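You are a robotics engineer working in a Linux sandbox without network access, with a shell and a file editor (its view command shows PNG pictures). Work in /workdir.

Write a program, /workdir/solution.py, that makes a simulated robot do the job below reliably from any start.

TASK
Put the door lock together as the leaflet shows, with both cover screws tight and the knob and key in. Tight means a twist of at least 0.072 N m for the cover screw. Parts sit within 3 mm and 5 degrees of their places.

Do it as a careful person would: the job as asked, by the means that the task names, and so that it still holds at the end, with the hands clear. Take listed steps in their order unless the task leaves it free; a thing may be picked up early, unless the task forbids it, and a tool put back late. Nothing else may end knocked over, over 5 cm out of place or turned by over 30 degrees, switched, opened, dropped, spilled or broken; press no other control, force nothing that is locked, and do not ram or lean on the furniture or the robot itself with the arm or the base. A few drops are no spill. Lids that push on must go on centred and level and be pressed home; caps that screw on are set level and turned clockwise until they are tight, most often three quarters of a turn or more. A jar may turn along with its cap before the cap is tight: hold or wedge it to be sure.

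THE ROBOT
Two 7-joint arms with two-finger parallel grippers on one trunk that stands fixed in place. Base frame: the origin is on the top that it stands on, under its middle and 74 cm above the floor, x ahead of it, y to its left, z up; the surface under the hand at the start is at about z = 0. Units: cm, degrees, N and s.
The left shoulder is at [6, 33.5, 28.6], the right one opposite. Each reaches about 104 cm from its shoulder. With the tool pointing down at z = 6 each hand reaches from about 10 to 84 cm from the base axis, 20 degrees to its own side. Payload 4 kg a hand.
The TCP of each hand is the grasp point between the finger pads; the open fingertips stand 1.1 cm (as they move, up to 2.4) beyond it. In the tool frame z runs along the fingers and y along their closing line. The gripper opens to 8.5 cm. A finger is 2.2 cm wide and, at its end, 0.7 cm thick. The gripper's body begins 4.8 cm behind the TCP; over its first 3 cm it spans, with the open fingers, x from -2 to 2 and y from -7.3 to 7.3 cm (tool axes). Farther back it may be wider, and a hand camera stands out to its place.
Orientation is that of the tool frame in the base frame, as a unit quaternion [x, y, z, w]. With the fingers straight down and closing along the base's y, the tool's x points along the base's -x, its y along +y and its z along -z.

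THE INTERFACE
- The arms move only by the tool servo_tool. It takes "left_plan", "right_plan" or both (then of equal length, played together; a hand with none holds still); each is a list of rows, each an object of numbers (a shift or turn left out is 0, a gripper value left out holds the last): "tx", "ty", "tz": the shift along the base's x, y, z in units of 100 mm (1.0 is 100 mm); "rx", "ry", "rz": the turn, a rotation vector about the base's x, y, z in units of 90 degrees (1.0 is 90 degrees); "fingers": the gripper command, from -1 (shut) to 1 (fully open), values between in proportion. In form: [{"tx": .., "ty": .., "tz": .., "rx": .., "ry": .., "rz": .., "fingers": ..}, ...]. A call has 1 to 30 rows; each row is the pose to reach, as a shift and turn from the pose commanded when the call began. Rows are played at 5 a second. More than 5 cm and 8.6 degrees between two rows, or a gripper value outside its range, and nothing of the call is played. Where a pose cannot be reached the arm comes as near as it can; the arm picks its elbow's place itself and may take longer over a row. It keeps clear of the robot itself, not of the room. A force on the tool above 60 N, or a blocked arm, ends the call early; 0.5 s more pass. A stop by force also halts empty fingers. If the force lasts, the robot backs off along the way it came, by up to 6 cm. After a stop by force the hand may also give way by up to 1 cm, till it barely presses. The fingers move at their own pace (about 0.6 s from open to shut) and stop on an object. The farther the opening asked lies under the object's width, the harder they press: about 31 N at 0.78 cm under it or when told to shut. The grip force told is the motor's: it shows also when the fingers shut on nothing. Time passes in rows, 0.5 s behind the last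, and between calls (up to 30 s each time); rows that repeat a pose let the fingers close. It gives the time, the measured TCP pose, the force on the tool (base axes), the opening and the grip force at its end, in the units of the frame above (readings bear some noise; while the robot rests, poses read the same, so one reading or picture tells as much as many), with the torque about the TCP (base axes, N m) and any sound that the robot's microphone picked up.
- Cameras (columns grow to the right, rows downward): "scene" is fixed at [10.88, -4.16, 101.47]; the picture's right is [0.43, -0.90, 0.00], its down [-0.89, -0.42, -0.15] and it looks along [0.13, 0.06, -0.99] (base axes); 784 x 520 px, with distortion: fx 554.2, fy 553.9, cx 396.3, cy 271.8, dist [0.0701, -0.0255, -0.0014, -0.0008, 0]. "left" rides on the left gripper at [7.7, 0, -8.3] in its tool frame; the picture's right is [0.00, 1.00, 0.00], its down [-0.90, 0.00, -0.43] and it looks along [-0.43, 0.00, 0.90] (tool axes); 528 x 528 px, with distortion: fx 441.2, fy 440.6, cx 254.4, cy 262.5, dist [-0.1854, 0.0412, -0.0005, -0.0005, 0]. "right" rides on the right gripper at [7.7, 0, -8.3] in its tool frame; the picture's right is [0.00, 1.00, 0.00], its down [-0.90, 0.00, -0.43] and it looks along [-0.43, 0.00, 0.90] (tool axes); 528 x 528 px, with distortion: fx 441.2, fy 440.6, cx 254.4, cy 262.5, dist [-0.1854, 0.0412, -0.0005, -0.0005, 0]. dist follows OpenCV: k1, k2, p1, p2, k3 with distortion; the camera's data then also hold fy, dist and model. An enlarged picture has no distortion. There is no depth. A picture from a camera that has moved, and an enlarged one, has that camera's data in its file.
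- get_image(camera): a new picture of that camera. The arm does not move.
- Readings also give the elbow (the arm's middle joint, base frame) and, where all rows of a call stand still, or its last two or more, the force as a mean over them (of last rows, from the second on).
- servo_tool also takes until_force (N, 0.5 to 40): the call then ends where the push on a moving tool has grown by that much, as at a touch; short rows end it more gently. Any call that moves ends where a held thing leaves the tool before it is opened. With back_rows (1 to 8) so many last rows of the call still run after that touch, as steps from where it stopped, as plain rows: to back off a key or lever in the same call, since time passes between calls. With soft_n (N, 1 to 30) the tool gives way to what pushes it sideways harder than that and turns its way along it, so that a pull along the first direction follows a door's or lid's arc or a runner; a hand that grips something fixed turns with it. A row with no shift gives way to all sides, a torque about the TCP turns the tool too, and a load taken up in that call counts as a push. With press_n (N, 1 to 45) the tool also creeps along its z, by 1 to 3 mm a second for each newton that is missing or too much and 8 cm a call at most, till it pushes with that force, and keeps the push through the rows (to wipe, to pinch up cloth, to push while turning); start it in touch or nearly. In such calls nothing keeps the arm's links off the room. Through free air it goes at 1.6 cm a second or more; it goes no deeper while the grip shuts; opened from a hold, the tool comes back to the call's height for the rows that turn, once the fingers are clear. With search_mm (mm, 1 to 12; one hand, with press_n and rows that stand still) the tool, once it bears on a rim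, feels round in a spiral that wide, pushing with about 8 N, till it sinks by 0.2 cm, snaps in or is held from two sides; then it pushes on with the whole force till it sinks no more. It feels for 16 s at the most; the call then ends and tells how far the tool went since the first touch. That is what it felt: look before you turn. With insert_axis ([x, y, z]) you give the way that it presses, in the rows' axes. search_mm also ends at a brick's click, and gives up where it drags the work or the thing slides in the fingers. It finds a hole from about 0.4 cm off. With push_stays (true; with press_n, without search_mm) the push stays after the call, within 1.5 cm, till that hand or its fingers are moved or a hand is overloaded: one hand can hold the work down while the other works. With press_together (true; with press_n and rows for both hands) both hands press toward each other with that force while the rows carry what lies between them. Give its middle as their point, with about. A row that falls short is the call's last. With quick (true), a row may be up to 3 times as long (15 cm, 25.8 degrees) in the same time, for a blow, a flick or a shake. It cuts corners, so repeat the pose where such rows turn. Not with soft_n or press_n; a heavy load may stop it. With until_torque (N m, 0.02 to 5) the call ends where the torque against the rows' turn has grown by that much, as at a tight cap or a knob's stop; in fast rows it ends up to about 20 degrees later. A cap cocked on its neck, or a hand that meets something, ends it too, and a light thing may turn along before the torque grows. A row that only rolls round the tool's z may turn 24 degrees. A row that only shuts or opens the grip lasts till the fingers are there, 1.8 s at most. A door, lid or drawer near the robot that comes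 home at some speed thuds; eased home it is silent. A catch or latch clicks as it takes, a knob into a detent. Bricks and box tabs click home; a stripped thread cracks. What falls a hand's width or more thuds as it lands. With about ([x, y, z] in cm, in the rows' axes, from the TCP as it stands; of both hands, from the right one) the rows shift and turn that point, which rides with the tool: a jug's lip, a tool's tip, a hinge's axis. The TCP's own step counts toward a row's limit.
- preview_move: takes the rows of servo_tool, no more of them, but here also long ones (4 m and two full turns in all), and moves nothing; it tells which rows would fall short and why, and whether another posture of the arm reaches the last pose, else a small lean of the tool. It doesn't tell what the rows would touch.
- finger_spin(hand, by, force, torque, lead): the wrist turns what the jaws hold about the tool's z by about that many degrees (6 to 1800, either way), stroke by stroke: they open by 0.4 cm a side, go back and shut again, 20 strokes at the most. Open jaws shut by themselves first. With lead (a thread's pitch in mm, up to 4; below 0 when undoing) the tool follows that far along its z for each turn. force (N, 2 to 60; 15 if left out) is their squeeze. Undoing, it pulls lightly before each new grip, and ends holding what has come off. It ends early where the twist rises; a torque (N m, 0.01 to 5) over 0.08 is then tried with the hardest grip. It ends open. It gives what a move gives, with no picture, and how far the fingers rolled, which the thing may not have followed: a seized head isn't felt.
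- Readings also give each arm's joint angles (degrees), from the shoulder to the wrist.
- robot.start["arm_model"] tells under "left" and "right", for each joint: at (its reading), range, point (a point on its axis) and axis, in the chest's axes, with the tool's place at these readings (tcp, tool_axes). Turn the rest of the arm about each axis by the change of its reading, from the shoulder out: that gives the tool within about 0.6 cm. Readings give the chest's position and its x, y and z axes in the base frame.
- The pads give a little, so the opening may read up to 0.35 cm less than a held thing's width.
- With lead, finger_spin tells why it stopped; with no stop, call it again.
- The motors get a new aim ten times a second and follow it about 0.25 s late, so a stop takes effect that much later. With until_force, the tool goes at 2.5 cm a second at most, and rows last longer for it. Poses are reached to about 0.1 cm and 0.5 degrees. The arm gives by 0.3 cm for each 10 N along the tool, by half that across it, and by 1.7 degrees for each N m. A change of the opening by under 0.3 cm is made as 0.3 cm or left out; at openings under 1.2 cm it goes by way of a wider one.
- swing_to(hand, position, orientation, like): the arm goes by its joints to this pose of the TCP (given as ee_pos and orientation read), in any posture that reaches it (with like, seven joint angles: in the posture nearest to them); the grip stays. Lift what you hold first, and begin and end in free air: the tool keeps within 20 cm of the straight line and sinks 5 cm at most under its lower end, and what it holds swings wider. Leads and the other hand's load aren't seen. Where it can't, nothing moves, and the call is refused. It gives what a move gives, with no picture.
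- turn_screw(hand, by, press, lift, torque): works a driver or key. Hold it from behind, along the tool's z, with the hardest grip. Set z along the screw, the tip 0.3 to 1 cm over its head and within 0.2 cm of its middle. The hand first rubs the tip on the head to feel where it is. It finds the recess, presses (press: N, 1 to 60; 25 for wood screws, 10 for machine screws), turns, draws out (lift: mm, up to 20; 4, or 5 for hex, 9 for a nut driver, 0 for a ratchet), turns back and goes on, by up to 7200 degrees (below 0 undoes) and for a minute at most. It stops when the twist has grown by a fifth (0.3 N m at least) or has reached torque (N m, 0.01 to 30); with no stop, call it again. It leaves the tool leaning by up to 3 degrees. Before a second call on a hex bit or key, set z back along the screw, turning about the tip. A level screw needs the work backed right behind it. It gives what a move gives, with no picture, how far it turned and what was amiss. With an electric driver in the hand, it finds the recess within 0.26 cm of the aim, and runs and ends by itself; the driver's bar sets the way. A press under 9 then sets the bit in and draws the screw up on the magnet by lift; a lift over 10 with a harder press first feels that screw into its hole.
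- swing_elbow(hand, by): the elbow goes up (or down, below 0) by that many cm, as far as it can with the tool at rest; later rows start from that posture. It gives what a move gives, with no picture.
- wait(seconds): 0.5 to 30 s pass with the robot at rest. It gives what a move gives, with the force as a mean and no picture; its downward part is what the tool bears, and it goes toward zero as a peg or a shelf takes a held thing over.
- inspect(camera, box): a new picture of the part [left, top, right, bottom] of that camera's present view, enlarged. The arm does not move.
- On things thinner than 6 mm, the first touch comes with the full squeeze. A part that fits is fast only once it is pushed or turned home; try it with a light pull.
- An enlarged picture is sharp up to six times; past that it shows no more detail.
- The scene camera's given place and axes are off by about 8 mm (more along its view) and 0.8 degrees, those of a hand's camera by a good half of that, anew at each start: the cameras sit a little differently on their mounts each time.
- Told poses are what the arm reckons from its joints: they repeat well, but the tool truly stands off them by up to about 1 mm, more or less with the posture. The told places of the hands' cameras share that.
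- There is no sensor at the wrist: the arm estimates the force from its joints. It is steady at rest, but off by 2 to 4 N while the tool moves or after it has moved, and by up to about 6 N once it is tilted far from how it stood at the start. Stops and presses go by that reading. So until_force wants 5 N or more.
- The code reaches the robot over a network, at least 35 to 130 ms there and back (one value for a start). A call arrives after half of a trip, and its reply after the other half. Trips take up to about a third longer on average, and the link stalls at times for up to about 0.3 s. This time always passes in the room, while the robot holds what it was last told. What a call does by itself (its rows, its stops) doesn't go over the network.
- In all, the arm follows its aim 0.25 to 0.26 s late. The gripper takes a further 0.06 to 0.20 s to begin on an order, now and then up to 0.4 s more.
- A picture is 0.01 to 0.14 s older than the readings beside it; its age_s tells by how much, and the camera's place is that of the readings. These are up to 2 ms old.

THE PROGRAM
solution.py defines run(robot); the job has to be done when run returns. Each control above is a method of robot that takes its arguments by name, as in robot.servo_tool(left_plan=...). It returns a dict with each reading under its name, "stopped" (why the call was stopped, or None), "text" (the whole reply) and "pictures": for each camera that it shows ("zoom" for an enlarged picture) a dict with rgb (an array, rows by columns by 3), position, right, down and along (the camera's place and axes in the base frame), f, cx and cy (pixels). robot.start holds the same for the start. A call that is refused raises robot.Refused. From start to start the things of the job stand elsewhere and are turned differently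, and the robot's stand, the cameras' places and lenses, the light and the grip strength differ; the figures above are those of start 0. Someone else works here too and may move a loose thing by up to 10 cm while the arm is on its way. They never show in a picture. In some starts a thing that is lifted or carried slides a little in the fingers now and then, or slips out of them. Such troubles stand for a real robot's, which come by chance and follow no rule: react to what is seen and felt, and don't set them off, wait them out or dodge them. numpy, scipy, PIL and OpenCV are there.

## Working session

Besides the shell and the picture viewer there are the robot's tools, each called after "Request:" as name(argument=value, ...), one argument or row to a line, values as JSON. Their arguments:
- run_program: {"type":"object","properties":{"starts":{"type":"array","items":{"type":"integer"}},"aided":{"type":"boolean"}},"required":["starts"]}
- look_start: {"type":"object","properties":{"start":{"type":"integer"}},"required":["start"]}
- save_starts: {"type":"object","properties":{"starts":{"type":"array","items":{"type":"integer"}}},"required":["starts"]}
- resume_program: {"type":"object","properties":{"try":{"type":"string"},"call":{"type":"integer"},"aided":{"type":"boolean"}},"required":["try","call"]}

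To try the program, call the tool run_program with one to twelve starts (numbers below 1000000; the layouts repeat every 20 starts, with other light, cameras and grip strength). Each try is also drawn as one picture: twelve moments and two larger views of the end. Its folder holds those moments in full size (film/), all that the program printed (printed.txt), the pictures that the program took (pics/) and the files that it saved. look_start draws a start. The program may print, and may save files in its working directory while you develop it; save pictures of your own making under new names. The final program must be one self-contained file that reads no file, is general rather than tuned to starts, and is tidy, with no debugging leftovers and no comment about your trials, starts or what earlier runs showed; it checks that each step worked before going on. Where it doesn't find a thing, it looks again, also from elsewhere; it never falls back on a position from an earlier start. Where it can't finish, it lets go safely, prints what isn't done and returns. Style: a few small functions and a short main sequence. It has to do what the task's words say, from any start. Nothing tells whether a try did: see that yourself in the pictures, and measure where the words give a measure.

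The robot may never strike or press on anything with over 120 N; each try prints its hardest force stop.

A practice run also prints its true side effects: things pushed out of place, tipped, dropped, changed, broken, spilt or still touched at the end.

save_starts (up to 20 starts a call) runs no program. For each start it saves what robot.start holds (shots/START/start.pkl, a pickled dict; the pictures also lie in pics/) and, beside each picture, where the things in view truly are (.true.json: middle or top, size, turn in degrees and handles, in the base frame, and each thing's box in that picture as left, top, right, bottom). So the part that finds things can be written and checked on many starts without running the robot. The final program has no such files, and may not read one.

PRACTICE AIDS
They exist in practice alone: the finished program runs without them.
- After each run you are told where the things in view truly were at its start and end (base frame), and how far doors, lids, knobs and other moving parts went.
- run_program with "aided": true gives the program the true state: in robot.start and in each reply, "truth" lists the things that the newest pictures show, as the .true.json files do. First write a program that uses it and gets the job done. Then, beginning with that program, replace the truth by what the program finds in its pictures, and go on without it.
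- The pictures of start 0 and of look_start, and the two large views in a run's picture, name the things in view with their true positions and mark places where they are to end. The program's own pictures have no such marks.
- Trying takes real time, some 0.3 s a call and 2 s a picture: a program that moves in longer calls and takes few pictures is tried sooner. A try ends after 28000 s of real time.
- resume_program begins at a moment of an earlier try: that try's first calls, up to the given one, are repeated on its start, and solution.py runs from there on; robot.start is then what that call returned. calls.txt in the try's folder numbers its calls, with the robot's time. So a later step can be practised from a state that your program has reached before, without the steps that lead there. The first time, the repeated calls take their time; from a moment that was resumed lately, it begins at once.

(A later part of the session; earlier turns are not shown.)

```bash
cd /workdir && cat dev/d_arm.py dev/e_parts.py dev/f_bench.py
```

```text
# ---------------------------------------------------------------- the arms

DOWN = pose(pitch=180)
FULL_OPENING = 8.5
UPPER_ARM, FOREARM, WRIST = 42.1, 31.4, 31.0
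EASY_ANGLES = np.array([0, 35, 0, 80, 0, 60, 0])
EASY_SPANS = np.array([150, 50, 150, 61, 115, 52, 155])


def fingertip(opening):
    """How far the fingertips stand beyond the TCP."""
    return np.sqrt(32.5 - (opening / 2 - 0.6) ** 2) - 3.28


@functools.cache
def gripper_shape(opening, with_wrist=True):
    shape, tip = Shape(0.5), fingertip(opening)
    for side in (-1, 1):
        inner = side * opening / 2
        shape.slab(rectangle(-1.1, 1.1, inner, inner + side * 0.7), tip - 3.75, tip)
        shape.slab(rectangle(-1.1, 1.1, inner + side * 0.7, inner + side * 1.3), tip - 3.75, tip - 0.6)
        shape.solid(np.r_[level(rectangle(-1.4, 1.4, inner, inner + side * 1.6), tip - 3.6),
                          level(rectangle(-2, 2, inner, inner + side * 3.1), tip - 5.5),
                          level(rectangle(-2, 2, side * 2, side * 7.3), -7.8)])
    shape.spacing = 1.5
    shape.slab(rectangle(-2, 2, -4.3, 4.3), -9, -4.8)
    if with_wrist:
        shape.slab(rectangle(-5.2, 10, -2, 2), -11, -7.5)
        shape.slab(rectangle(0, 7.5, -4.5, 4.5), -16, -13)
        shape.slab(circle(0, 0, 4.4, 10), -WRIST, -7.8)
        shape.solid(np.r_[level(circle(0, 0, 5, 10), 8 - WRIST), level(circle(0, 0, 10, 10), -WRIST),
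                          level(circle(0, 0, 6, 10), -8 - WRIST)])
    return shape


def yaw_and_lean(tool):
    """An orientation as a turn about the vertical from DOWN and a lean (rotation vector) on top of that."""
    _, _, z, w = Rotation.from_matrix((tool @ DOWN)[:3, :3]).as_quat()
    yaw = np.degrees(2 * np.arctan2(z, w))
    return yaw, as_six(pose(yaw=-yaw) @ tool @ DOWN)[3:]


class Dropped(Exception):
    """The thing in a hand has left it."""


class Hand:
    """One arm with its gripper and camera."""

    def __init__(self, robot, side):
        self.robot, self.side, self.reading = robot, side, robot.start
        arm = robot.start["arm_model"][side]
        self.shoulder = np.add(robot.start["chest position"], arm["point"][1])
        self.sign = 1 if side == "left" else -1
        self.lens = View(robot.start["pictures"][side])
        self.told_mount = inv(self.pose) @ self.lens.told
        self.mount, self.case_pose, self.load, self.hold = np.eye(4), None, None, None

    def read(self, name):
        return np.array(self.reading[f"{self.side}_{name}"], float)

    @property
    def pose(self):
        out = shift(*self.read("ee_pos"))
        out[:3, :3] = Rotation.from_quat(self.read("orientation")).as_matrix()
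        return out

    @property
    def opening(self):
        return float(self.read("grip_width"))

    @property
    def eye(self):
        """The camera's pose in the tool frame."""
        return self.told_mount @ self.mount

    def posture(self, tool):
        """The joint angles for a pose of the tool, with the elbow straight up."""
        span = carry(tool, (0, 0, -WRIST)) - self.shoulder
        reach, sign = norm(span), self.sign
        bend = np.arccos(np.clip((reach ** 2 - UPPER_ARM ** 2 - FOREARM ** 2) / (2 * UPPER_ARM * FOREARM), -1, 1))
        lean = np.arccos(span[2] / reach) - np.arctan2(FOREARM * np.sin(bend), UPPER_ARM + FOREARM * np.cos(bend))
        lean, bend = np.degrees([lean, bend])
        wrist = pose(yaw=heading(span), pitch=lean + bend).T @ tool
        return np.array([-sign * heading(span), lean, 0, bend, sign * heading(wrist[:, 2]), tilt_of(wrist),
                         -sign * heading(wrist[2])])

    def strain(self, poses):
        """How far the joints go from their easy angles at these poses; past 1 they are close to their limits."""
        return max((np.abs(self.posture(tool) - EASY_ANGLES) / EASY_SPANS).max() for tool in poses)

    def way(self, start, end, step=3.0):
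        """Poses a row apart from start to end, in an arc around the shoulder, turning the way that the wrist can."""
        ends = []
        for tool in (start, end):
            out, (yaw, lean) = tool[:3, 3] - self.shoulder, yaw_and_lean(tool)
            ends.append(np.r_[norm(out[:2]), heading(out), out[2], yaw, lean])
        change = ends[1] - ends[0]
        change[3] = wrap(change[3])
        turns = [change[3]] if abs(change[3]) < 10 else [change[3], change[3] - 360 * np.sign(change[3])]
        ways = []
        for change[3] in turns:
            length = norm([change[0], np.radians(change[1]) * max(ends[0][0], ends[1][0]), change[2]])
            count = int(max(length / step, norm(change[3:]) / min(2.5 * step, 7.5))) + 1
            ways.append([shift(*self.shoulder) @ pose(yaw=bearing) @ pose((radius, 0, z), yaw - bearing)
                         @ motion([0, 0, 0, *lean]) @ DOWN
                         for radius, bearing, z, yaw, *lean in np.linspace(ends[0], ends[0] + change, count + 1)[1:]])
        return min(ways, key=lambda poses: self.strain(poses) + 0.001 * len(poses))

    def rows(self, poses, base, opening=None):
        rows = []
        for tool in poses:
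            values = np.r_[(tool - base)[:3, 3] / 10, as_six(tool @ inv(base))[3:] / 90]
            rows.append(dict(zip(("tx", "ty", "tz", "rx", "ry", "rz"), values.tolist())))
            if opening is not None:
                rows[-1]["fingers"] = float(np.clip(2 * opening / FULL_OPENING - 1, -1, 1))
        return {f"{self.side}_plan": rows}

    def play(self, poses, opening=None, **options):
        """Runs through the poses and tells whether nothing stopped the arm."""
        base = self.pose
        for first in range(0, len(poses), 22):
            batch = poses[first:first + 22]
            self.reading = self.robot.servo_tool(**self.rows(batch, base, opening), **options)
            if self.load and not self.hold.fits(self.opening):
                raise Dropped(f"the {self.load.name} has slipped out of the hand")
            if self.reading["stopped"]:
                return False
            base = batch[-1]
        return True

    def can_follow(self, poses):
        """Whether the arm can keep to these poses, or nearly."""
        text = self.robot.preview_move(**self.rows(poses[::-(len(poses) // 25 + 1)][::-1], self.pose))["text"]
        return all(float(cm) < 1.5 for cm in re.findall(r"short by ([\d.]+) cm", text))

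    def move(self, target, step=3.0, opening=None, **options):
        return self.play(self.way(self.pose, target, step), opening, **options)

    def swing(self, target):
        """Goes to a pose high above the table by the joints, if they can, which also brings the elbow upright."""
        with contextlib.suppress(self.robot.Refused):
            self.reading = self.robot.swing_to(hand=self.side, position=target[:3, 3].tolist(),
                                               orientation=Rotation.from_matrix(target[:3, :3]).as_quat().tolist(),
                                               like=self.posture(target).tolist())

    def is_at(self, target):
        off = as_six(inv(target) @ self.pose)
        return norm(off[:3]) < 0.5 and norm(off[3:]) < 3

    def creep(self, targets, force=6.0):
        """Goes slowly through the targets and tells whether it got there without meeting anything."""
        legs = itertools.pairwise([self.pose, *targets])
        return self.play([tool for start, end in legs for tool in self.way(start, end, 0.25)], until_force=force)

    def feel_in(self):
        """Feels around for the way in under the load, and presses the load down till it sinks no more."""
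        self.play([self.pose] * 3, press_n=8, search_mm=2, insert_axis=[0.0, 0.0, -1.0])

    def set_opening(self, opening):
        self.play([self.pose], opening)

    def run_driver(self):
        """Runs the driver in the hand on the screw under its tip and tells whether it ended with the screw tight."""
        self.reading = self.robot.turn_screw(hand=self.side, by=3600, press=10, lift=4, torque=0.12)
        return "twist has grown" in (self.reading["stopped"] or "")

    def aiming_at(self, point, distance, yaw, pitch=0.0):
        """The tool's pose that has the point in the middle of the camera's view."""
        turned = pose(yaw=yaw, pitch=pitch) @ DOWN
        return shift(*(point - carry(turned @ self.eye, (0, 0, distance)))) @ turned

    def picture(self, points=None, margin=0.0):
        """A picture from the hand's camera, enlarged around the points (base frame) if there are any."""
        if points is None:
            return self.robot.get_image(camera=self.side)["pictures"][self.side]
        in_camera = carry(inv(self.pose @ self.eye), points)
        pixels = np.clip(self.lens.project(in_camera), 0, self.lens.size)
        low, high = pixels.min(axis=0), pixels.max(axis=0)
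        rim = margin * self.lens.focal[0] / max(in_camera[:, 2].mean(), 5)
        half = np.clip((high - low).max() / 2 + rim, 44, self.lens.size.min() / 2)
        middle = np.clip((low + high) / 2, half, self.lens.size - half)
        box = np.r_[middle - half, middle + half].round().astype(int).tolist()
        return self.robot.inspect(camera=self.side, box=box)["pictures"]["zoom"]


# ---------------------------------------------------------------- the things on the table

class Thing:
    """Something on the table. Its pose, where known, is kept relative to its holder: the case or a hand."""

    def __init__(self, name, shape):
        self.name, self.shape = name, shape
        self.holder, self.frame = None, None
        self.fringe = -0.08

    @property
    def pose(self):
        return self.frame if self.holder is None or self.frame is None else self.holder.pose @ self.frame

    @pose.setter
    def pose(self, frame):
        self.frame = frame if self.holder is None or frame is None else inv(self.holder.pose) @ frame

    def hand_to(self, holder):
        frame, self.holder = self.pose, holder
        self.pose = frame

    @property
    def middle(self):
        return carry(self.pose, self.shape.middle)

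    @property
    def skin(self):
        return carry(self.pose, self.shape.skin)


@dataclasses.dataclass
class Hold:
    """A way to grip a part. The pads go to the pinch point, where it is width wide, with their tips depth below it,
    at one of the yaws from its x axis or, if the hold is for a part that lies on its side, from its z axis. For a low
    hold the fingertips feel for the ground. A rough hold serves only to move the part to a better place."""
    pinch: tuple
    width: float
    depth: float
    yaws: tuple = (90, 270)
    leans: tuple = (0, 10, -10, 20, -20, 30, -30)
    on_side: bool = False
    low: bool = False
    rough: bool = False

    def fits(self, opening):
        return opening > 0.12 and (self.rough or -0.6 < opening - self.width < 0.3)

    def headings(self, frame):
        return heading(frame[:, 2 if self.on_side else 0]) + np.array(self.yaws)

    def tool(self, frame, yaw, lean):
        """The tool's pose on the part lying at frame, at the possible yaw nearest to the given one."""
        yaw = min(self.headings(frame), key=lambda other: abs(wrap(other - yaw)))
        if self.on_side:
            base = pose(carry(frame, self.pinch), yaw)
        else:
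            base = frame @ pose(self.pinch, yaw - heading(frame[:, 0]))
        sin, cos = np.sin(np.radians(abs(lean))), np.cos(np.radians(lean))
        from_corner = min(1.1, self.depth / (sin + cos if self.low and lean else max(2.5 * sin, 0.01)))
        from_tip = (self.depth - from_corner * sin) / cos
        return base @ pose(pitch=lean) @ DOWN @ shift(np.sign(lean) * (1.1 - from_corner), 0,
                                                      from_tip - fingertip(self.width))


def on_its_side(frame):
    return tilt_of(frame) > 40


class Part(Thing):
    """A thing to be handled. It looks the same after a turn by period. seat is its place in the lock and home its
    holder (both in the case's frame); rests are the ways it may lie on the board, the usual one first. It is let go
    drop above its seat, comes there through the offsets in way_in, and may be off by play (level, in height)."""

    def __init__(self, name, shape, seat, holds, period=360, home=None, rests=(np.eye(4),), drop=0.0, way_in=(),
                 play=(0.25, 0.3)):
        super().__init__(name, shape)
        self.seat, self.holds, self.period, self.home, self.rests = seat, holds, period, home, list(rests)
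        self.drop, self.way_in, self.play = drop, way_in, play
        self.tiny, self.flat = shape.radius < 1.3, np.ptp(shape.skin[:, 2]) < shape.radius
        self.hides_lock = self.flat and shape.radius > 8
        self.fringe = self.fringe if self.flat else 0.35
        self.missed = []

    def goals(self):
        """The poses (case frame) in which it may be let go over its seat."""
        return [self.seat @ pose((0, 0, self.drop), turn) for turn in range(0, 360, self.period)]

    def turns(self, frame, cell, span=360):
        """Level turns, close enough together for a search in cells of this size."""
        span = min(span, 360 if on_its_side(frame) else self.period)
        radius = norm(((self.shape.skin - self.shape.middle) @ frame[:3, :3].T)[:, :2]).max()
        return np.linspace(-span / 2, span / 2, 1 + 2 * int(np.ceil(np.radians(span) * radius / (4 * cell))))


def lock_parts():
    """The parts in the leaflet's order, and the driver."""
    all_round, along = range(0, 360, 20), (0, 180)
    on_side = functools.partial(Hold, yaws=along, on_side=True)
    parts = [Part("dead bolt", bolt_shape(), shift(*PIVOT, FLOOR),
                  [Hold((0, 8.95, 1.24), 2.58, 0.44),
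                   *(Hold((0, y, 0.15), 1.98, 0.14, leans=[0], low=True, rough=True) for y in (4.9, 0.8))])]
    parts += [Part(f"lever {n}", lever_shape(), shift(*PIVOT, FLOOR + 0.1 + 0.3 * n),
                   [Hold((0, 2.3, 0.15), 2.2, 0.42), Hold((0, 2.3, 0.15), 2.2, 0.14, leans=[0], low=True),
                    Hold((0, 1.65, 0.15), 5.1, 0.14, along, leans=[0], low=True, rough=True)],
                   home=shift(x, 31.05, 0.8), drop=0.33) for n, x in enumerate((4.4, -1.8, -8), 1)]
    parts += [Part("follower", follower_shape(), shift(*HUB, 0.05),
                   [Hold((0, 0, 1.7), 1.8, 0.5, all_round), on_side((0, 0, 1.65), 1.8, 0.6, rough=True)],
                   rests=[np.eye(4), *(pose((0, 0, 0.93), pitch=90) @ pose(yaw=roll) for roll in (-26, 90, 206))]),
              Part("latch", latch_shape(), shift(HUB[0], -1.96, FLOOR),
                   [Hold((0, 3.65, 0.62), 0.68, 0.35), Hold((0, 0.8, 0.7), 3.72, 0.35, rough=True),
                    Hold((0, 8.8, 1.2), 1.7, 0.6, rough=True)],
                   way_in=[(0.15, -0.8, 1.5), (0.05, -0.1, 1.5), (0, 0, 1.4)]),
              Part("cover", cover_shape(), shift(z=RIM),
                   [Hold((*HUB, 0.85), 2.58, 0.45, (heading(HUB) + 90, heading(HUB) + 270))],
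                   home=shift(-6, -19.5, 1.2))]
    parts += [Part(f"screw {n}", screw_shape(), shift(*hole, 1.2),
                   [on_side((0, 0, 1.96), 0.9, 0.43, low=True),
                    on_side((0, 0, 1.96), 1.2, 0.43, yaws=(25, 155, 205, 335), low=True, rough=True),
                    on_side((0, 0, 1.1), 2.2, 0.33, yaws=(70, 90, 110, 250, 270, 290), low=True, rough=True)],
                   period=20, rests=[pose((0, 0, 0.21), pitch=82.7)], drop=0.85, play=(0.5, 0.9))
              for n, hole in enumerate(SCREW_HOLES, 1)]
    parts += [Part("knob", knob_shape(), shift(*HUB, 0.45),
                   [Hold((0, 0, 6), 4.8, 1.4, all_round), on_side((0, 0, 6), 4.8, 1.3)], period=90,
                   home=shift(13.5, -4.5, 0.3), rests=[np.eye(4), pose((0, 0, 0.38), pitch=71)]),
              Part("key", key_shape(), shift(*KEYHOLE, 0.05),
                   [Hold((0, 0, 6.05), 0.42, 1.0, along), on_side((0, 0, 6.05), 2.52, 0.2, low=True)],
                   home=shift(13.7, 4, 0.2), rests=[pose((0, 0, 0.6), roll=side * 94) for side in (1, -1)]),
              Part("driver", driver_shape(), DRIVER_HOME, [Hold((0, 0, 20.2), 4.2, 1.7, [180], leans=[0])],
                   home=DRIVER_HOME)]
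    return {part.name: part for part in parts}


# ---------------------------------------------------------------- the workbench

HIGH = 32.0
FAR_ENOUGH = 2.0


class Unfinished(Exception):
    """A step of the job could not be done."""


class Bench:
    """The two hands and what is known of the things on the table."""

    def __init__(self, robot):
        self.hands = [Hand(robot, "left"), Hand(robot, "right")]
        self.parts = lock_parts()
        self.case, self.board = Thing("case", case_shape()), Thing("board", board_shape())
        self.leaflet, stand = Thing("leaflet", leaflet_shape()), Thing("stand", stand_shape())
        stand.pose = np.eye(4)
        self.things = [self.case, self.board, self.leaflet, stand, *self.parts.values()]
        self.landmark = self.case

    def lay_out(self, case_pose):
        """Notes where the case lies, and with it the board and the holders on it."""
        self.case.pose = case_pose
        for thing in (self.board, self.leaflet):
            thing.holder, thing.frame = self.case, np.eye(4)
        for part in self.parts.values():
            part.holder, part.frame = self.case, part.home

    def known(self):
        return [thing for thing in self.things if thing.frame is not None]

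    def clearance(self, shape, frame, ignore=()):
        """How near a shape at this pose comes to the things."""
        gap, middle = FAR_ENOUGH, carry(frame, shape.middle)
        for thing in self.known():
            if thing not in ignore and norm(thing.middle - middle) < thing.shape.radius + shape.radius + gap:
                between = inv(thing.pose) @ frame
                gap = min(thing.shape.distance(carry(between, shape.skin), gap),
                          shape.distance(carry(inv(between), thing.shape.skin), gap))
        return gap

    def settle(self, part, frame, way=(0, 0, 1)):
        """How far the part has to go from this pose along the way to lie on top of what is known to be there."""
        middle, low, high = carry(frame, part.shape.middle), -4.0, 4.0
        core = middle + (carry(frame, part.shape.skin) - middle) * (0.7, 0.7, 1)
        below = [(thing.shape, thing.pose, -0.01) for thing in self.known()
                 if thing in (self.case, self.board) or thing in self.parts.values() and thing.flat]
        while high - low > 0.03:
            height = (low + high) / 2
            on_top = len(in_sight(core + height * np.array(way), middle + (0, 0, 500), below, part.shape)) == len(core)
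            low, high = (low, height) if on_top else (height, high)
        return high

    def rested(self, part, frame):
        """The nearest pose in which the part rests: on the board, the table or other things, or in its places."""
        def nearby(place):
            turned = pose(yaw=yaw_and_lean(frame @ inv(place) @ DOWN)[0]) @ place
            off = carry(frame, part.shape.middle) - carry(turned, part.shape.middle)
            return shift(*off[:2], self.case.pose[2, 3]) @ turned

        poses = [nearby(place) for place in (part.seat, part.home) if place is not None]
        for lying in map(nearby, part.rests):
            poses += [raised(lying, height) for height in (0, -BOARD_TOP, self.settle(part, lying))]
        return min(poses, key=lambda other: norm(carry(other - frame, part.shape.skin)).max())

    def route(self, hand, end):
        """The poses up, across and down to the end, no higher than what stands in the way asks for."""
        start, load = hand.pose, hand.load
        movers = [(gripper_shape(round(hand.opening, 1)), np.eye(4))] + ([(load.shape, load.frame)] if load else [])
        for height in np.arange(min(start[2, 3], end[2, 3]), 50, 1.0):
            up, over = (raised(tool, max(0, height - tool[2, 3])) for tool in (start, end))
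            across = [up] + hand.way(up, over)
            if all(self.clearance(shape, tool @ frame, [load]) > 1.2 for tool in across for shape, frame in movers):
                break
        return hand.way(start, up) + across + [over] + hand.way(over, end)

    def travel(self, hand, target, opening=None):
        """Takes a hand to the target, by its joints and high up if it is empty and the way is long. Tells whether
        it got there."""
        if not hand.load and np.abs(hand.read("joint angles") - hand.posture(target)).max() > 40:
            if hand.pose[2, 3] < HIGH - 1:
                hand.move(raised(hand.pose, HIGH - hand.pose[2, 3]))
            hand.swing(raised(target, max(0, HIGH - target[2, 3])))
        route = self.route(hand, target)
        return bool(hand.load or hand.can_follow(route)) and hand.play(route, opening)

    def park(self, hand):
        """Takes a hand to its own side of the table."""
        rest = pose((42, 45 * hand.sign, HIGH), 135 * hand.sign) @ DOWN
        if not hand.is_at(rest):
            self.travel(hand, rest)

    def work_with(self, hand):
        """Parks the other hand. Each arm reckons the places on the table a little differently."""
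        self.park(self.hands[hand is self.hands[0]])
        if hand.case_pose is not None:
            self.case.pose = hand.case_pose

    def screens(self, hand):
        """What may stand in the way of the hand's camera."""
        fingers = gripper_shape(round(hand.opening, 1), with_wrist=False)
        return [(thing.shape, thing.pose, thing.fringe) for thing in self.known()] + [(fingers, hand.pose, 0.03)]

    def look(self, hand, points=None, margin=0.5):
        """A view from the hand, enlarged around the points if there are any."""
        return View(hand.picture(points, margin), hand.mount, self.screens(hand))
```

```bash
cd /workdir && cat dev/g_finding.py dev/h_handling.py
```

```text
# ---------------------------------------------------------------- finding things

LOOKOUTS = [(33, 8), (33, 33), (33, -8), (44, -20), (33, -33), (44, 20), (24, 20), (24, -20), (44, 44), (44, -44)]
SEARCH_RANGE = 24
CALIBRATION_VIEWS = [(-100, 30, 24), (-80, -15, 22), (0, 5, 26), (80, -15, 22), (100, 30, 21)]
LEVEL = (0.3, 0.3, 0.3, 1, 1, 2)
LOOSE = (0.3, 0.3, 0.5, 5, 5, 4)
AT_REST = (0.3, 0.3, 0.08, 0.1, 0.1, 4)
LYING = (0.3, 0.3, 0.005, 0.1, 0.1, 4)
DRIFT = (0.2, 0.2, 0.1, 0.05, 0.05, 0.4)
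STANDING = (0.08, 0.08, 0.4, 2, 2, 0.1)
GLIMPSED, SEEN, CLEARLY_SEEN = 0.53, 0.62, 0.72


def go_above(bench, x, y):
    """Takes the nearer hand's camera high above this place and returns the hand."""
    hand = bench.hands[int(y < 0)]
    bench.work_with(hand)
    bench.travel(hand, hand.aiming_at(np.array([x, y, 0]), HIGH + 11, 90 * hand.sign, 25.5))
    return hand


def find_case(bench):
    shape = bench.case.shape
    for x, y in LOOKOUTS:
        view = bench.look(go_above(bench, x, y))
        for _, guess in search(shape, view, pose((x, y, BOARD_TOP)), 22, range(0, 360, 3), 0.25, 2):
            found, share = locate(shape, view, [raised(guess, z) for z in (-0.8, 0, 0.8)], 1, [-1.5, 0, 1.5], LEVEL)
            if share > 0.6:
                return bench.lay_out(pose(found[:3, 3], heading(found[:, 0])))
    raise Unfinished("the lock case was not found")


def calibrate(bench, hand):
    """Finds how the camera sits on the hand, and where the case lies, from several views of the case."""
    bench.work_with(hand)
    case, corners, sights = bench.case, level(rectangle(-5, 5, -7, 7), 1.5), []
    for turn, pitch, distance in CALIBRATION_VIEWS:
        yaw = heading(case.middle - hand.shoulder) + 180 + hand.sign * turn
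        hand.play(bench.route(hand, hand.aiming_at(case.middle, distance, yaw, pitch)))
        view = View(hand.picture(), hand.mount)
        found, share = locate(case.shape, view, [raised(case.pose, z) for z in np.linspace(-1.6, 1.6, 9)], 2.5,
                              [-1, 0, 1], LEVEL)
        if share > 0.6:
            sights.append((view.told, carry(inv(view.camera) @ found, corners)))
    if len(sights) < 4:
        raise Unfinished("the case was not seen well enough")

    def misfit(values):
        lying = carry(case.pose @ pose(values[6:9], values[9]), corners)
        return np.ravel([carry(told @ motion(values[:6]), seen) - lying for told, seen in sights])

    values = least_squares(misfit, np.zeros(10)).x
    hand.mount = motion(values[:6])
    case.pose = hand.case_pose = case.pose @ pose(values[6:9], values[9])


def register(bench, hand):
    """Measures anew where the lock lies for this hand in its present posture."""
    if norm((hand.pose - bench.case.pose)[:2, 3]) > 13:
        return
    landmark, view = bench.landmark, bench.look(hand)
    found, share = best_fit([refine(landmark.shape, view, landmark.pose, DRIFT, 0.12),
                             locate(landmark.shape, view, [landmark.pose], 0.5, [0], DRIFT)])
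    if share > 0.55:
        bench.case.pose = hand.case_pose = found @ inv(landmark.pose) @ bench.case.pose


def recognise(bench, part, view, guess, slack, span):
    """The part's pose within slack and a span of turns from the guess, and how well the picture bears it out."""
    def at_rest(frame):
        return refine(part.shape, view, bench.rested(part, frame), AT_REST)

    if part.tiny and not on_its_side(guess):
        return best_fit(refine(part.shape, view, raised(guess, z), STANDING, 0.15) for z in (0, 0.2, 0.4, 0.6))
    (score, near), = search(part.shape, view, guess, slack, part.turns(guess, 0.08, span), 0.08, 1,
                            colour_scores if part.tiny else edge_scores)
    if part.tiny:
        (_, near), = search(part.shape, view, near, 0.4, range(-6, 7, 3), 0.03)
        found, share = refine(part.shape, view, near, LYING, 0.08)
        return found, max(share - 0.1, (share + score) / 2)
    resting, leaning = at_rest(near), refine(part.shape, view, near, LOOSE)
    if part.flat and max(resting[1], leaning[1]) < CLEARLY_SEEN:
        leaning = rock(part.shape, view, leaning, LOOSE)
    if part.flat:
        resting = best_fit([resting, at_rest(leaning[0])])
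    return resting if resting[1] > leaning[1] - (0.1 if part.flat else 0.25) else leaning


def examine(bench, hand, part, guess, slack, enough=SEEN):
    """Takes a close look for the part within slack of the guess: its pose, or None, and how clearly it was seen."""
    view = bench.look(hand, carry(guess, part.shape.skin), slack)
    fit = recognise(bench, part, view, guess, slack, 16)
    if fit[1] < CLEARLY_SEEN or part.name == "follower":
        turned = recognise(bench, part, view, guess, slack + 0.5, 360)
        fit = turned if turned[1] > fit[1] + 0.05 else fit
    return fit if fit[1] > enough and has_room(bench, part, fit[0]) else (None, 0.0)


def has_room(bench, part, frame):
    """Whether the part could lie there: in its seat or holder, or else without being inside something."""
    if any(norm((bench.case.pose @ place - frame)[:3, 3]) < 0.7 for place in (part.seat, part.home)
           if place is not None):
        return True
    return (bench.clearance(part.shape, frame, [part, bench.leaflet, bench.board]) > -0.4
            and bench.clearance(part.shape, frame, [part, bench.leaflet]) > -0.6)


def matches(bench, part, view, rest):
    """The scores and poses of the best matches for a part that lies like this, within range of the camera."""
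    cell, found = min(0.2, 0.1 + 0.02 * part.shape.radius), []
    tiles = 3 if np.ptp(carry(rest, part.shape.skin)[:, 2]) > 1.2 * part.shape.radius else 1
    for tile in itertools.product((2 * np.arange(tiles) + 1 - tiles) * SEARCH_RANGE / tiles, repeat=2):
        offset = view.camera[:2, 3] + tile - carry(rest, part.shape.middle)[:2]
        found += search(part.shape, view, shift(*offset, bench.case.pose[2, 3]) @ rest, SEARCH_RANGE / tiles,
                        part.turns(rest, cell), cell, 12 // tiles ** 2 + 1, colour_scores if part.tiny else edge_scores)
    return [(score, frame) for score, frame in found if score > (0.55 if part.tiny else 0.15)]


def candidates(bench, part, view, astray):
    """Likely poses of a part, the best first. If it has gone astray, it may lie any way and on top of anything."""
    rests, eye = part.rests + [raised(rest, 2) for rest in part.rests] if astray else part.rests[:1], view.camera[:3, 3]
    if part.name == "dead bolt":
        rests += [pose((0, 0, -1), roll=12), pose((0, 0, 1.2), roll=-15)]
    found = [fit for rest in rests for fit in matches(bench, part, view, rest)]
    if part.home is not None and norm((bench.case.pose @ part.home)[:2, 3] - eye[:2]) < SEARCH_RANGE:
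        yield bench.case.pose @ part.home
    for _, frame in sorted(found, key=lambda fit: -fit[0]):
        ray = eye - carry(frame, part.shape.middle)
        height = bench.settle(part, frame, ray / ray[2])
        frame = shift(*height * ray / ray[2]) @ frame
        if abs(height) < 1.3 and len(in_sight(carry(frame, [part.shape.middle]), eye, view.screens, part.shape)):
            yield frame


def is_a_twin(bench, part, frame):
    """Whether what was seen at this pose is another part that looks the same."""
    return any(norm(thing.middle - carry(frame, part.shape.middle)) < 0.5 for thing in bench.known())


def survey(bench, parts, lookouts=LOOKOUTS, astray=True):
    """Looks over the table from one place after another till these parts are found."""
    for x, y in lookouts:
        missing = [part for part in parts if part.frame is None]
        if not missing:
            return
        hand = go_above(bench, x, y)
        picture = hand.picture()
        for part in missing:
            best, view = (None, 0.0), View(picture, hand.mount, bench.screens(hand))
            for guess in itertools.islice(candidates(bench, part, view, astray), 7 if astray else 4):
                sighting = examine(bench, hand, part, guess, 0.8)
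                if sighting[1] > best[1] and not is_a_twin(bench, part, sighting[0]):
                    best = sighting
                if best[1] > CLEARLY_SEEN:
                    break
            part.pose = best[0]


# ---------------------------------------------------------------- choosing a grip

SPARE_SPOTS = [(-6, 14), (2, 14), (-6, 23), (1, 23), (11, 23)]
LEANS_AFTER_RIGHTING = np.array([33, 27, 40])
EASY_ENOUGH = 3.2
ROOM_TO_GRIP, ROOM_TO_LET_GO = 1.6, 0.45


@dataclasses.dataclass
class Move:
    """A way to take a part and bring it to a goal (case frame)."""
    cost: float
    hand: Hand
    hold: Hold
    yaw: float
    lean: float
    goal: np.ndarray = None
    opening: float = FULL_OPENING

    def tool(self, frame):
        return self.hold.tool(frame, self.yaw, self.lean)


def room_at(bench, part, hold, tool, opening):
    """How freely the gripper comes down to this pose."""
    gripper = gripper_shape(round(opening, 1))
    return min(bench.clearance(gripper, raised(tool, height), [part]) for height in (0.35 * hold.low, 1, 2.5, 5))


def effort(hand, tool):
    """A cost that grows steeply as the arm's joints near their limits at this pose."""
    strain = max(hand.strain([tool, raised(tool, 8)]), 0.7)
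    stretched = hand.strain([raised(tool, 22)]) > 1.3
    return strain + 10 * max(0, strain - 0.92) + 0.5 * stretched if strain < 1.04 else np.inf


def setbacks(part, hand, hold, tool):
    """A cost for a grip that is like the ones that have failed at this place."""
    offs = [(other is hand, way is hold, as_six(inv(missed) @ tool)) for other, way, missed in part.missed]
    return sum(0.4 * same_hold + 1.5 * (same_hand and norm(off[3:]) < 25)
               for same_hand, same_hold, off in offs if norm(off[:3]) < 3)


def moves(bench, part, start, goals, aside):
    """The moves from start to one of the goals (cost, pose) that the arms can reach, with the tool's two poses."""
    for hold, hand in itertools.product(part.holds, bench.hands if goals else []):
        if hold.on_side != on_its_side(start) or hold.rough and not aside:
            continue
        righting = on_its_side(start) and not on_its_side(goals[0][1])
        leans = tilt_of(start) - LEANS_AFTER_RIGHTING if righting else hold.leans
        for yaw, lean in itertools.product(hold.headings(start), leans):
            taking = hold.tool(start, yaw, lean)
            least = effort(hand, taking)
            fixed = (abs(lean - leans[0]) / 80 + norm(start[:3, 3] - hand.shoulder) / 300
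                     + 0.3 * (hold.rough + hold.low) + setbacks(part, hand, hold, taking))
            for onward, goal in goals if least < np.inf else []:
                setting = bench.case.pose @ goal @ inv(start) @ taking
                cost = (max(least, effort(hand, setting)) + norm((setting @ hand.eye - bench.case.pose)[:2, 3]) / 50
                        + abs(hand.posture(taking)[6] - hand.posture(setting)[6]) / 1500)
                if cost < np.inf:
                    yield Move(fixed + cost + onward, hand, hold, yaw, lean, goal), taking, setting


def plan(bench, part, start, goals, aside=False):
    """The easiest move of the part from start to one of the goals for which the gripper has room, or None."""
    options = sorted(moves(bench, part, start, goals, aside), key=lambda option: option[0].cost)
    for penalty, extra, margin in ((0, ROOM_TO_GRIP, 0.3), (0.3, 0.9, 0.2), (0.6, 0.9, 0.05), (1, 0.6, -0.05)):
        cramped = set()
        for move, taking, setting in options:
            width = move.hold.width
            if id(taking) in cramped or room_at(bench, part, move.hold, taking, width + extra) < margin:
                cramped.add(id(taking))
            elif room_at(bench, part, move.hold, setting, width + ROOM_TO_LET_GO) > min(margin, 0.05):
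                return dataclasses.replace(move, cost=move.cost + penalty, opening=width + extra)
    return None


def stages(bench, part, rest, goals, aside=False):
    """Free places on the board (cost, pose) from which the part, laid there in this rest, can go on to the goals."""
    found = []
    for (x, y), yaw in itertools.product(SPARE_SPOTS, range(0, 360, 45)):
        place = pose((x, y, 0), yaw) @ shift(*-carry(rest, part.shape.middle)[:2]) @ rest
        frame = bench.case.pose @ place
        if (goals and bench.clearance(part.shape, frame, [part, bench.board]) > 1.5
                and bench.clearance(part.shape, raised(frame, 0.4), [part]) > 0.3
                and (move := plan(bench, part, frame, goals, aside))):
            found.append((move.cost, place))
    return found


def next_move(bench, part):
    """The part's next move: to its seat, or else to a place that allows a better grip. None if there is none."""
    goals = [(0, goal) for goal in part.goals()]
    direct = plan(bench, part, part.pose, goals)
    if direct and direct.cost < EASY_ENOUGH:
        return direct
    present = min(part.rests, key=lambda rest: norm(rest[2, :3] - part.pose[2, :3]))
    onward = stages(bench, part, present, goals) or stages(bench, part, part.rests[0], goals)
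    detour = (plan(bench, part, part.pose, onward, aside=True)
              or plan(bench, part, part.pose, stages(bench, part, present, onward, aside=True), aside=True))
    return min(filter(None, (direct, detour)), key=lambda move: move.cost, default=None)
```

```bash
cd /workdir && cat dev/i_moves.py dev/j_steps.py dev/debug.py; cat sm.py; cat resume.txt
```

```text
# ---------------------------------------------------------------- picking and placing

HELD = (0.15, 0.06, 0.04, 1, 2, 1.5)
SLIPPED = (0.3, 0.1, 0.3, 6, 8, 3)


def reach_down(hand, grip, beyond):
    """Lowers the open fingers to the grip, or up to beyond it, and tells whether they got there."""
    for _ in range(2):
        hand.creep([raised(grip, -beyond)])
        if hand.pose[2, 3] < grip[2, 3] + 0.2:
            return True
    return False


def approach(bench, part, move):
    """Brings the open fingers by sight just above the part: how far above its grip, or None if that fails."""
    hand, grip = move.hand, move.tool(part.pose)
    clear = part.skin[:, 2].max() - carry(grip, gripper_shape(round(move.opening, 1)).skin)[:, 2].min() + 0.8
    if not bench.travel(hand, raised(grip, clear + 5), move.opening):
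        return None
    for slack in (2.0, 0.5):
        before = part.middle
        part.pose, _ = examine(bench, hand, part, part.pose, slack, GLIMPSED)
        if part.frame is None or norm(part.middle - before) > 1.2:
            return None
        hand.move(raised(move.tool(part.pose), clear), step=1.5)
    return clear


def pick(bench, part, move):
    """Takes hold of the part and tells whether that worked."""
    hand, hold, planned = move.hand, move.hold, move.tool(part.pose)
    if clear := approach(bench, part, move):
        if reach_down(hand, move.tool(part.pose), 0.3 * hold.low):
            hand.set_opening(0)
            if hold.fits(hand.opening):
                hand.load, hand.hold = part, hold
                part.hand_to(hand)
                part.frame = shift(y=-carry(part.frame, hold.pinch)[1]) @ part.frame
                return True
        let_go(bench, hand, move.opening, clear)
    part.missed.append((hand, hold, planned))
    return False


def let_go(bench, hand, opening, rise):
    if hand.load:
        hand.load.hand_to(bench.case)
        hand.load = None
    hand.set_opening(opening)
    hand.move(raised(hand.pose, rise), step=1.0)


def measure(bench, hand):
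    """Measures the lock and the held part from the same place."""
    part = hand.load
    if not part.hides_lock:
        register(bench, hand)
    view = bench.look(hand, part.skin, 0.8)
    pivot = hand.pose @ shift(*carry(part.frame, hand.hold.pinch))
    freedom = np.array([1, 1, 1, 1, 1, 1 if part.period == 360 else 0.05])
    found, share = best_fit(refine(part.shape, view, part.pose, HELD * freedom, reach, pivot) for reach in (0.12, 0.3))
    if share < 0.7:
        rolls = (-12, 0, 12) if part.period == 360 else [0]
        slides = itertools.product((-0.3, 0, 0.3), [0], (0, 0.4), rolls, (-10, 0, 10), [0])
        slid = best_fit(refine(part.shape, view, pivot @ motion(slide) @ inv(pivot) @ found, SLIPPED * freedom, 0.3,
                               pivot) for slide in slides)
        found, share = slid if slid[1] > share + 0.15 else (found, share)
    if share > 0.4:
        part.pose = found


def tool_for(bench, hand, goal, *offset):
    """The tool's pose that has its load at this offset from a goal."""
    return bench.case.pose @ shift(*offset) @ goal @ inv(hand.load.frame)


def best_goal(bench, hand, goals):
    """The goal to which the hand brings its load most easily."""
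    def cost(goal):
        tool = tool_for(bench, hand, goal)
        room = room_at(bench, hand.load, hand.hold, tool, hand.opening + ROOM_TO_LET_GO)
        return effort(hand, tool) + norm(as_six(inv(hand.pose) @ tool)[3:]) / 600 - 3 * min(room, 0.3)

    return min(goals, key=cost)


def line_up(bench, hand, goal, x, y, height):
    """Brings the load by sight to this offset from the goal."""
    for _ in range(3):
        bench.travel(hand, tool_for(bench, hand, goal, x, y, height + 1.5))
        measure(bench, hand)
        if hand.is_at(tool_for(bench, hand, goal, x, y, height + 1.5)):
            break
    hand.move(tool_for(bench, hand, goal, x, y, height), step=0.5)
    measure(bench, hand)
    hand.move(tool_for(bench, hand, goal, x, y, height), step=0.5)


def is_at(bench, part, goal):
    """Whether the part is at this pose (case frame)."""
    goal = bench.case.pose @ goal
    off, axes = part.middle - carry(goal, part.shape.middle), (goal - part.pose)[:3, 0 if part.period == 360 else 2:3]
    return norm(off[:2]) < part.play[0] and abs(off[2]) < part.play[1] and np.degrees(norm(axes.T).max()) < 3.5


def height_over(bench, hand, goal):
    return (hand.pose - tool_for(bench, hand, goal))[2, 3]


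def tap_around(bench, hand, goal, radius):
    """Taps the load down at spots around the goal, farther out along the camera's line of sight, till it goes in."""
    centre, gaze = np.zeros(2), (inv(bench.case.pose) @ hand.pose @ hand.eye)[:2, 2]
    stretch = np.eye(2) + np.outer(gaze, gaze)
    for tap in [centre, *circle(0, 0, radius, 7)[[0, 3, 6, 2, 5, 1, 4]] @ stretch]:
        height, spot = height_over(bench, hand, goal), centre + tap
        if height < 0.08:
            break
        hand.creep([tool_for(bench, hand, goal, *spot, height + 0.3)], force=10)
        hand.creep([tool_for(bench, hand, goal, *spot, -0.15)])
        if height_over(bench, hand, goal) < height - 0.15:
            centre = spot


def lower(bench, hand, goal, radius):
    """Lowers the load to the goal, and searches within radius for the way in where it meets something."""
    hand.creep([tool_for(bench, hand, goal, *offset) for offset in [*hand.load.way_in, (0, 0, -0.1)]])
    if not hand.load.hides_lock:
        return tap_around(bench, hand, goal, radius)
    for _ in range(3):
        if height_over(bench, hand, goal) > 0.03:
            hand.feel_in()


def set_down(bench, hand, goal):
    """Lays the held part on the board."""
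    bench.travel(hand, tool_for(bench, hand, goal, 0, 0, 1.5))
    hand.creep([tool_for(bench, hand, goal, 0, 0, -0.05)])
    let_go(bench, hand, hand.opening + ROOM_TO_GRIP, 6)


def place(bench, hand, goals):
    """Brings the held part to one of the goals and lets go."""
    part = hand.load
    goal, (x, y, lowest) = best_goal(bench, hand, goals), [*part.way_in, (0, 0, 0)][0]
    entry = next((height for height in np.arange(lowest + 0.3, 9, 0.1)
                  if bench.clearance(part.shape, bench.case.pose @ shift(x, y, height) @ goal, [part]) > 0.2), 9)
    for radius in (0.12, 0.18, 0.09, 0.15, 0.24):
        line_up(bench, hand, goal, x, y, entry)
        lower(bench, hand, goal, radius)
        measure(bench, hand)
        if is_at(bench, part, goal) and height_over(bench, hand, goal) < (0.15 if part.hides_lock or part.tiny else 0.25):
            let_go(bench, hand, hand.hold.width + ROOM_TO_LET_GO, entry + 4)
            part.pose = bench.rested(part, part.pose)
            return
        hand.move(raised(hand.pose, entry - height_over(bench, hand, goal)), step=0.5)
    raise Unfinished(f"the {part.name} does not go in")


# ---------------------------------------------------------------- the steps of the job

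SCREW_LENGTH, DRIVEN_TIP = 2.2, 3.12


def take(bench, part):
    """Finds the part and picks it up; returns the move that it is picked up for."""
    lookouts = LOOKOUTS
    for attempt in range(10):
        survey(bench, [part], lookouts)
        if part.frame is None:
            raise Unfinished(f"the {part.name} was not found")
        lookouts = [part.middle[:2] + circle(0, 0, 4, 10)[3 * attempt % 10], *LOOKOUTS[attempt:], *LOOKOUTS[:attempt]]
        if not (move := next_move(bench, part)):
            part.frame = None
            continue
        bench.work_with(move.hand)
        if part.hides_lock:
            bench.travel(move.hand, raised(bench.case.pose @ move.goal @ inv(part.pose) @ move.tool(part.pose), 2))
            register(bench, move.hand)
        if pick(bench, part, move):
            return move
    raise Unfinished(f"the {part.name} could not be picked up")


def find_fallen(bench, hand):
    """Looks for the part that has left the hand, first where it fell."""
    part = hand.load
    x, y, _ = part.middle
    let_go(bench, hand, hand.hold.width + ROOM_TO_GRIP, 2)
    part.frame = None
    survey(bench, [part], [(x, y)])


def find_square(bench, hand):
    """Measures, over the bare board, how the square spindle of the held knob is turned."""
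    knob, spindle = hand.load, spindle_shape()
    for x, y in ((0, 14), (-4, 20), (4, 12)):
        goal = best_goal(bench, hand, [pose((x, y, 4), yaw) for yaw in range(0, 360, 30)])
        bench.travel(hand, tool_for(bench, hand, goal))
        measure(bench, hand)
        view = View(hand.picture(carry(knob.pose, spindle.skin), 0.6), hand.mount)
        found, share = best_fit(locate(spindle, view, [knob.pose], 0.6, range(turn, turn + 15, 3), LYING)
                                for turn in range(0, 90, 15))
        if share > 0.55:
            knob.pose = knob.pose @ pose(yaw=heading((inv(knob.pose) @ found)[:, 0]))
            return


def lies_in_seat(bench, hand, part):
    """Looks whether the part lies where it was let go; if it does not seem to, looks again from above."""
    expected = part.frame
    for second_look in (False, True):
        if second_look:
            bench.travel(hand, hand.aiming_at(carry(bench.case.pose @ expected, part.shape.middle), 21,
                                              yaw_and_lean(hand.pose)[0], 10), FULL_OPENING)
        register(bench, hand)
        part.pose, _ = examine(bench, hand, part, bench.case.pose @ expected, 0.5)
        if part.frame is not None and is_at(bench, part, part.seat):
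            part.frame = part.seat
            return True
    return False


def fit(bench, part):
    """Brings a part to its seat, by way of a new grip if need be, and sees that it lies there."""
    for _ in range(8):
        move = take(bench, part)
        try:
            if norm((move.goal - part.seat)[:2, 3]) > 1:
                set_down(bench, move.hand, move.goal)
                continue
            if part.name == "knob":
                find_square(bench, move.hand)
            place(bench, move.hand, part.goals())
        except Dropped:
            find_fallen(bench, move.hand)
            continue
        if lies_in_seat(bench, move.hand, part):
            return
    raise Unfinished(f"the {part.name} could not be fitted")


def tighten(bench, hand, screw):
    """Runs a screw down with the driver in the hand, till the clutch lets go with the head on the cover."""
    head = best_goal(bench, hand, [screw.seat @ pose((0, 0, SCREW_LENGTH), yaw) for yaw in range(0, 360, 20)])
    for _ in range(4):
        line_up(bench, hand, head, 0, 0, 0.6)
        tight = hand.run_driver()
        measure(bench, hand)
        down = (inv(bench.case.pose) @ hand.load.pose)[2, 3] < DRIVEN_TIP
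        hand.move(raised(hand.pose, 2.5), step=1.0)
        if tight and down:
            return
    raise Unfinished(f"{screw.name} is not tight")


def drive_screws(bench):
    """Takes the driver, tightens both screws and puts it back where it stood."""
    driver = bench.parts["driver"]
    hand = take(bench, driver).hand
    stood = driver.pose
    for name in ("screw 1", "screw 2"):
        tighten(bench, hand, bench.parts[name])
    place(bench, hand, [inv(bench.case.pose) @ raised(stood, driver.drop)])


def look_around(bench):
    find_case(bench)
    for hand in bench.hands:
        calibrate(bench, hand)
    bench.parts["knob"].frame = None
    survey(bench, bench.parts.values(), astray=False)


def put_cover_on(bench):
    fit(bench, bench.parts["cover"])
    bench.landmark = bench.parts["cover"]


def job(bench):
    """The steps in the leaflet's order: what is to be done, and the function that does it."""
    def fitting(*names):
        return [(name, functools.partial(fit, bench, bench.parts[name])) for name in names]

    return [("finding the parts", functools.partial(look_around, bench)),
            *fitting("dead bolt", "lever 1", "lever 2", "lever 3", "follower", "latch"),
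            ("cover", functools.partial(put_cover_on, bench)), *fitting("screw 1", "screw 2"),
            ("tightening", functools.partial(drive_screws, bench)), *fitting("knob", "key")]

import pickle, time, os, sys, traceback
np.set_printoptions(suppress=True, linewidth=200)
LOG = open('log.txt','a', buffering=1)
PREVIEW_UNCOUNTED = 0
class Counter:
    n = 0; t = 0
    def __init__(s, r): s._r = r; s.start = r.start; s.Refused = r.Refused
    def __getattr__(s, k):
        f = getattr(s._r, k)
        def g(**a):
            Counter.n += 1
            try: r = f(**a)
            except s.Refused as e: log('  REFUSED', k, str(e)[:150]); raise
            if k == 'preview_move':
                if 'short' in r['text']: log('  PREVIEW', r['text'][:170])
                Counter.n -= PREVIEW_UNCOUNTED; return r
            Counter.t = r.get('t', Counter.t); Counter.last = r
            if r.get('stopped'): log('  STOP', k, str(r['stopped'])[:90])
            return r
        return g
def log(*a): print(f'[{Counter.n}]', *a, file=LOG)
def six(F): return ' '.join(f'{v:.2f}' for v in as_six(F)[:3]) + ' | ' + ' '.join(f'{v:.1f}' for v in as_six(F)[3:])
def dump(name, v, **more):
    pickle.dump(dict(mount=v.mount, pic=v.picture, **more), open(name+'.pkl','wb'))
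def _wrap(owner, name, after):
    old = owner[name] if isinstance(owner, dict) else getattr(owner, name)
    def new(*a, **k):
        r = old(*a, **k); after(r, *a, **k); return r
    if isinstance(owner, dict): owner[name] = new
    else: setattr(owner, name, new)
def _moved(h, T, what):
    e = as_six(inv(T)@h.pose); d = int(np.abs(h.read('joint angles')-h.posture(h.pose)).max())
    if norm(e[:3]) > .25 or norm(e[3:]) > 1 or d > 45: log(what, h.side[0], np.round(T[:3,3],1), 'err %.2f %.1f'%(norm(e[:3]),norm(e[3:])), h.read('joint angles').round().astype(int), 'drift', d)
G = globals(); B = [None]; FITS = []
_wrap(Bench, 'travel', lambda r, b, h, T, *a, **k: _moved(h, T, 'travel'))
def _refined(r, shape, view, frame, *a, **k): FITS.append((shape, [view], frame, r))
_wrap(G, 'refine', _refined)
def _keep(tag):
    if not os.path.isdir('fits'): os.mkdir('fits')
    names = {id(t.shape): t.name for t in B[0].things}; by = {}
    for shape, views, start, (F, s) in FITS:
        for v in views:
            d = by.setdefault(id(v), dict(mount=v.mount, pic=v.picture, fits=[], screens=[(names.get(id(a), 'fingers'), p, m) for a, p, m in v.screens], opening=[h.opening for h in B[0].hands], case=B[0].case.pose, w=min(B[0].hands, key=lambda h: norm(h.pose[:3, 3] - v.told[:3, 3])).opening))
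            d['fits'].append((names.get(id(shape)), start, F, s))
    for i, d in enumerate(by.values()):
        pic = dict(d['pic']); pic['png'] = cv2.imencode('.png', pic.pop('rgb'))[1]; d['pic'] = pic
        pickle.dump(d, open(f'fits/{Counter.n:03d}_{tag}{i}.pkl', 'wb'))
    S = [s for *_, (F, s) in FITS]; FITS.clear()
    return ' '.join(f'{s:.2f}' for s in S) if len(S) < 3 else f'{S[0]:.2f} ({len(S)}: {max(S):.2f}) {S[-1]:.2f}'
def _examined(r, b, h, part, guess, *a):
    FITS[:] = [f for f in FITS if f[0] is part.shape]; sh = _keep('ex'); r, q = r
    log('examine', part.name, h.side[0], sh, six(inv(b.case.pose) @ (guess if r is None else r)), 'NO' if r is None else '%.2f' % q)
_wrap(G, 'examine', _examined)
_old_measure = measure
def measure(b, h, *a, **k):
    FITS.clear(); c0, f0 = b.case.pose, h.load.frame; part = h.load
    r = _old_measure(b, h, *a, **k)
    log('measure', _keep('me'), 'hand', six(inv(f0) @ part.frame), ' off', six(inv(b.case.pose @ part.seat) @ part.pose), 'w %.2f' % h.opening)
    return r
_wrap(G, 'next_move', lambda r, b, part: log('PLAN', part.name, six(inv(b.case.pose) @ part.pose), '->', *((r.goal[:2, 3].round(1), r.hand.side, 'hold', [id(x) for x in part.holds].index(id(r.hold)), np.round([r.yaw, r.lean, r.opening, r.cost], 1)) if r else ['NONE'])))
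_wrap(G, 'pick', lambda r, b, part, *a: log('pick', r, 'w', [round(h.opening, 2) for h in b.hands]))
_old_open = Hand.set_opening
def _open(h, w):
    _old_open(h, w)
    if w == 0: log('shut', h.opening, h.read('grasp_force'))
Hand.set_opening = _open
_old_creep = Hand.creep
def _creep(h, T, *a, **k):
    s = h.pose; r = _old_creep(h, T, *a, **k); d = B[0].case.pose[:3, :3].T @ (h.pose - T[-1])[:3, 3]
    log('creep %.2f' % (s - T[-1])[2, 3], r, 'left', d.round(2), 'F', h.read('ft_force')); return r
Hand.creep = _creep
_old_feel = Hand.feel_in
def _feel(h):
    s = h.pose; _old_feel(h); log('feel went', (h.pose - s)[:3, 3].round(2), 'F', h.read('ft_force'))
Hand.feel_in = _feel
_wrap(Hand, 'run_driver', lambda r, h: log('driver', r, h.reading['stopped'], h.reading.get('heard')))
_old_fallen = find_fallen
def find_fallen(b, h):
    log('DROPPED', h.load.name, six(inv(b.case.pose) @ h.load.pose), 'w', h.opening, h.reading.get('heard')); return _old_fallen(b, h)
_old_register = register
def register(b, h):
    FITS.clear(); c0 = b.case.pose; r = _old_register(b, h); log(' reg', _keep('rg'), six(inv(c0) @ b.case.pose)); return r
def save(b, tag):
    st = dict(n=Counter.n, start=START[0], mounts=[(h.mount, h.case_pose) for h in b.hands], landmark=b.landmark.name, loads=[h.load and h.load.name for h in b.hands],
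              things={t.name: (t.frame, getattr(t.holder, 'name', getattr(t.holder, 'side', None))) for t in b.things}, reading={k: v for k, v in Counter.last.items() if k != 'pictures'})
    pickle.dump(st, open(f'state_{tag}.pkl', 'wb')); log('=====', tag, 't', Counter.t); FITS.clear()
START = [None]
def begin(robot):
    """A bench, from the saved state named in /workdir/resume.txt when this is a resumed try."""
    r = Counter(robot); name = open('/workdir/resume.txt').read().strip() if robot.start['t'] > 0 else None
    if not name:
        START[0] = robot.start; B[0] = Bench(r); return B[0], None
    st = pickle.load(open(name, 'rb')); r.start = START[0] = st['start']; b = B[0] = Bench(r); Counter.n = st['n']; Counter.last = st['reading']
    by = {**{t.name: t for t in b.things}, **{h.side: h for h in b.hands}, None: None}
    for h, m, l in zip(b.hands, st['mounts'], st['loads']): (h.mount, h.case_pose), h.load, h.reading = m, by[l], {**st['reading'], **robot.start}
    st['things'].setdefault('leaflet', st['things']['board'])
    for t in b.things: t.frame, t.holder = st['things'][t.name][0], by[st['things'][t.name][1]]
    b.landmark = by[st['landmark']]
    return b, name.split('state_')[1][:-4]
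"""python3 sm.py runs/NNN_*: one line a run: per step the calls, picks (failed), creeps stopped, low shares, drops"""
import sys,re
for r in sys.argv[1:]:
    out=[]; n0=0; c=dict(p=0,f=0,s=0,l=0,D=0,N=0,F=0,T=0)
    for l in open(r+'/log.txt'):
        m=re.match(r'\[(\d+)\] +(.*)',l)
        if not m: continue
        n,t=int(m[1]),m[2]
        if t.startswith('pick True'): c['p']+=1
        if t.startswith('pick False'): c['f']+=1
        if t.startswith('creep') and 'False' in t: c['s']+=1
        if t.startswith('measure') and '(' in t and float(re.search(r': ([\d.]+)\)',t)[1])<.6: c['l']+=1
        if t.startswith('DROPPED'): c['D']+=1
        if t.startswith('examine') and t.endswith('NO'): c['N']+=1
        if t.startswith('STOP') and 'was asked' not in t and 'twist' not in t and 'left the tool' not in t: c['F']+=1
        if t.startswith('travel') and float(t.split('err ')[1].split()[0])>.5: c['T']+=1
        if t.startswith(('=====','unfinished')):
            w=t.split(); f=''.join(f'{k}{v}' for k,v in c.items() if v and (k,v)!=('p',1))
            out.append(('' if t[0]=='=' else 'FAIL ')+w[1][:3]+(w[1][-1] if w[1][-1].isdigit() else '')+(':'+f if f else '')); c=dict.fromkeys(c,0)
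    print(r.split('/')[-1],n,' '.join(out))
/workdir/runs/030_start8/state_latch.pkl
```

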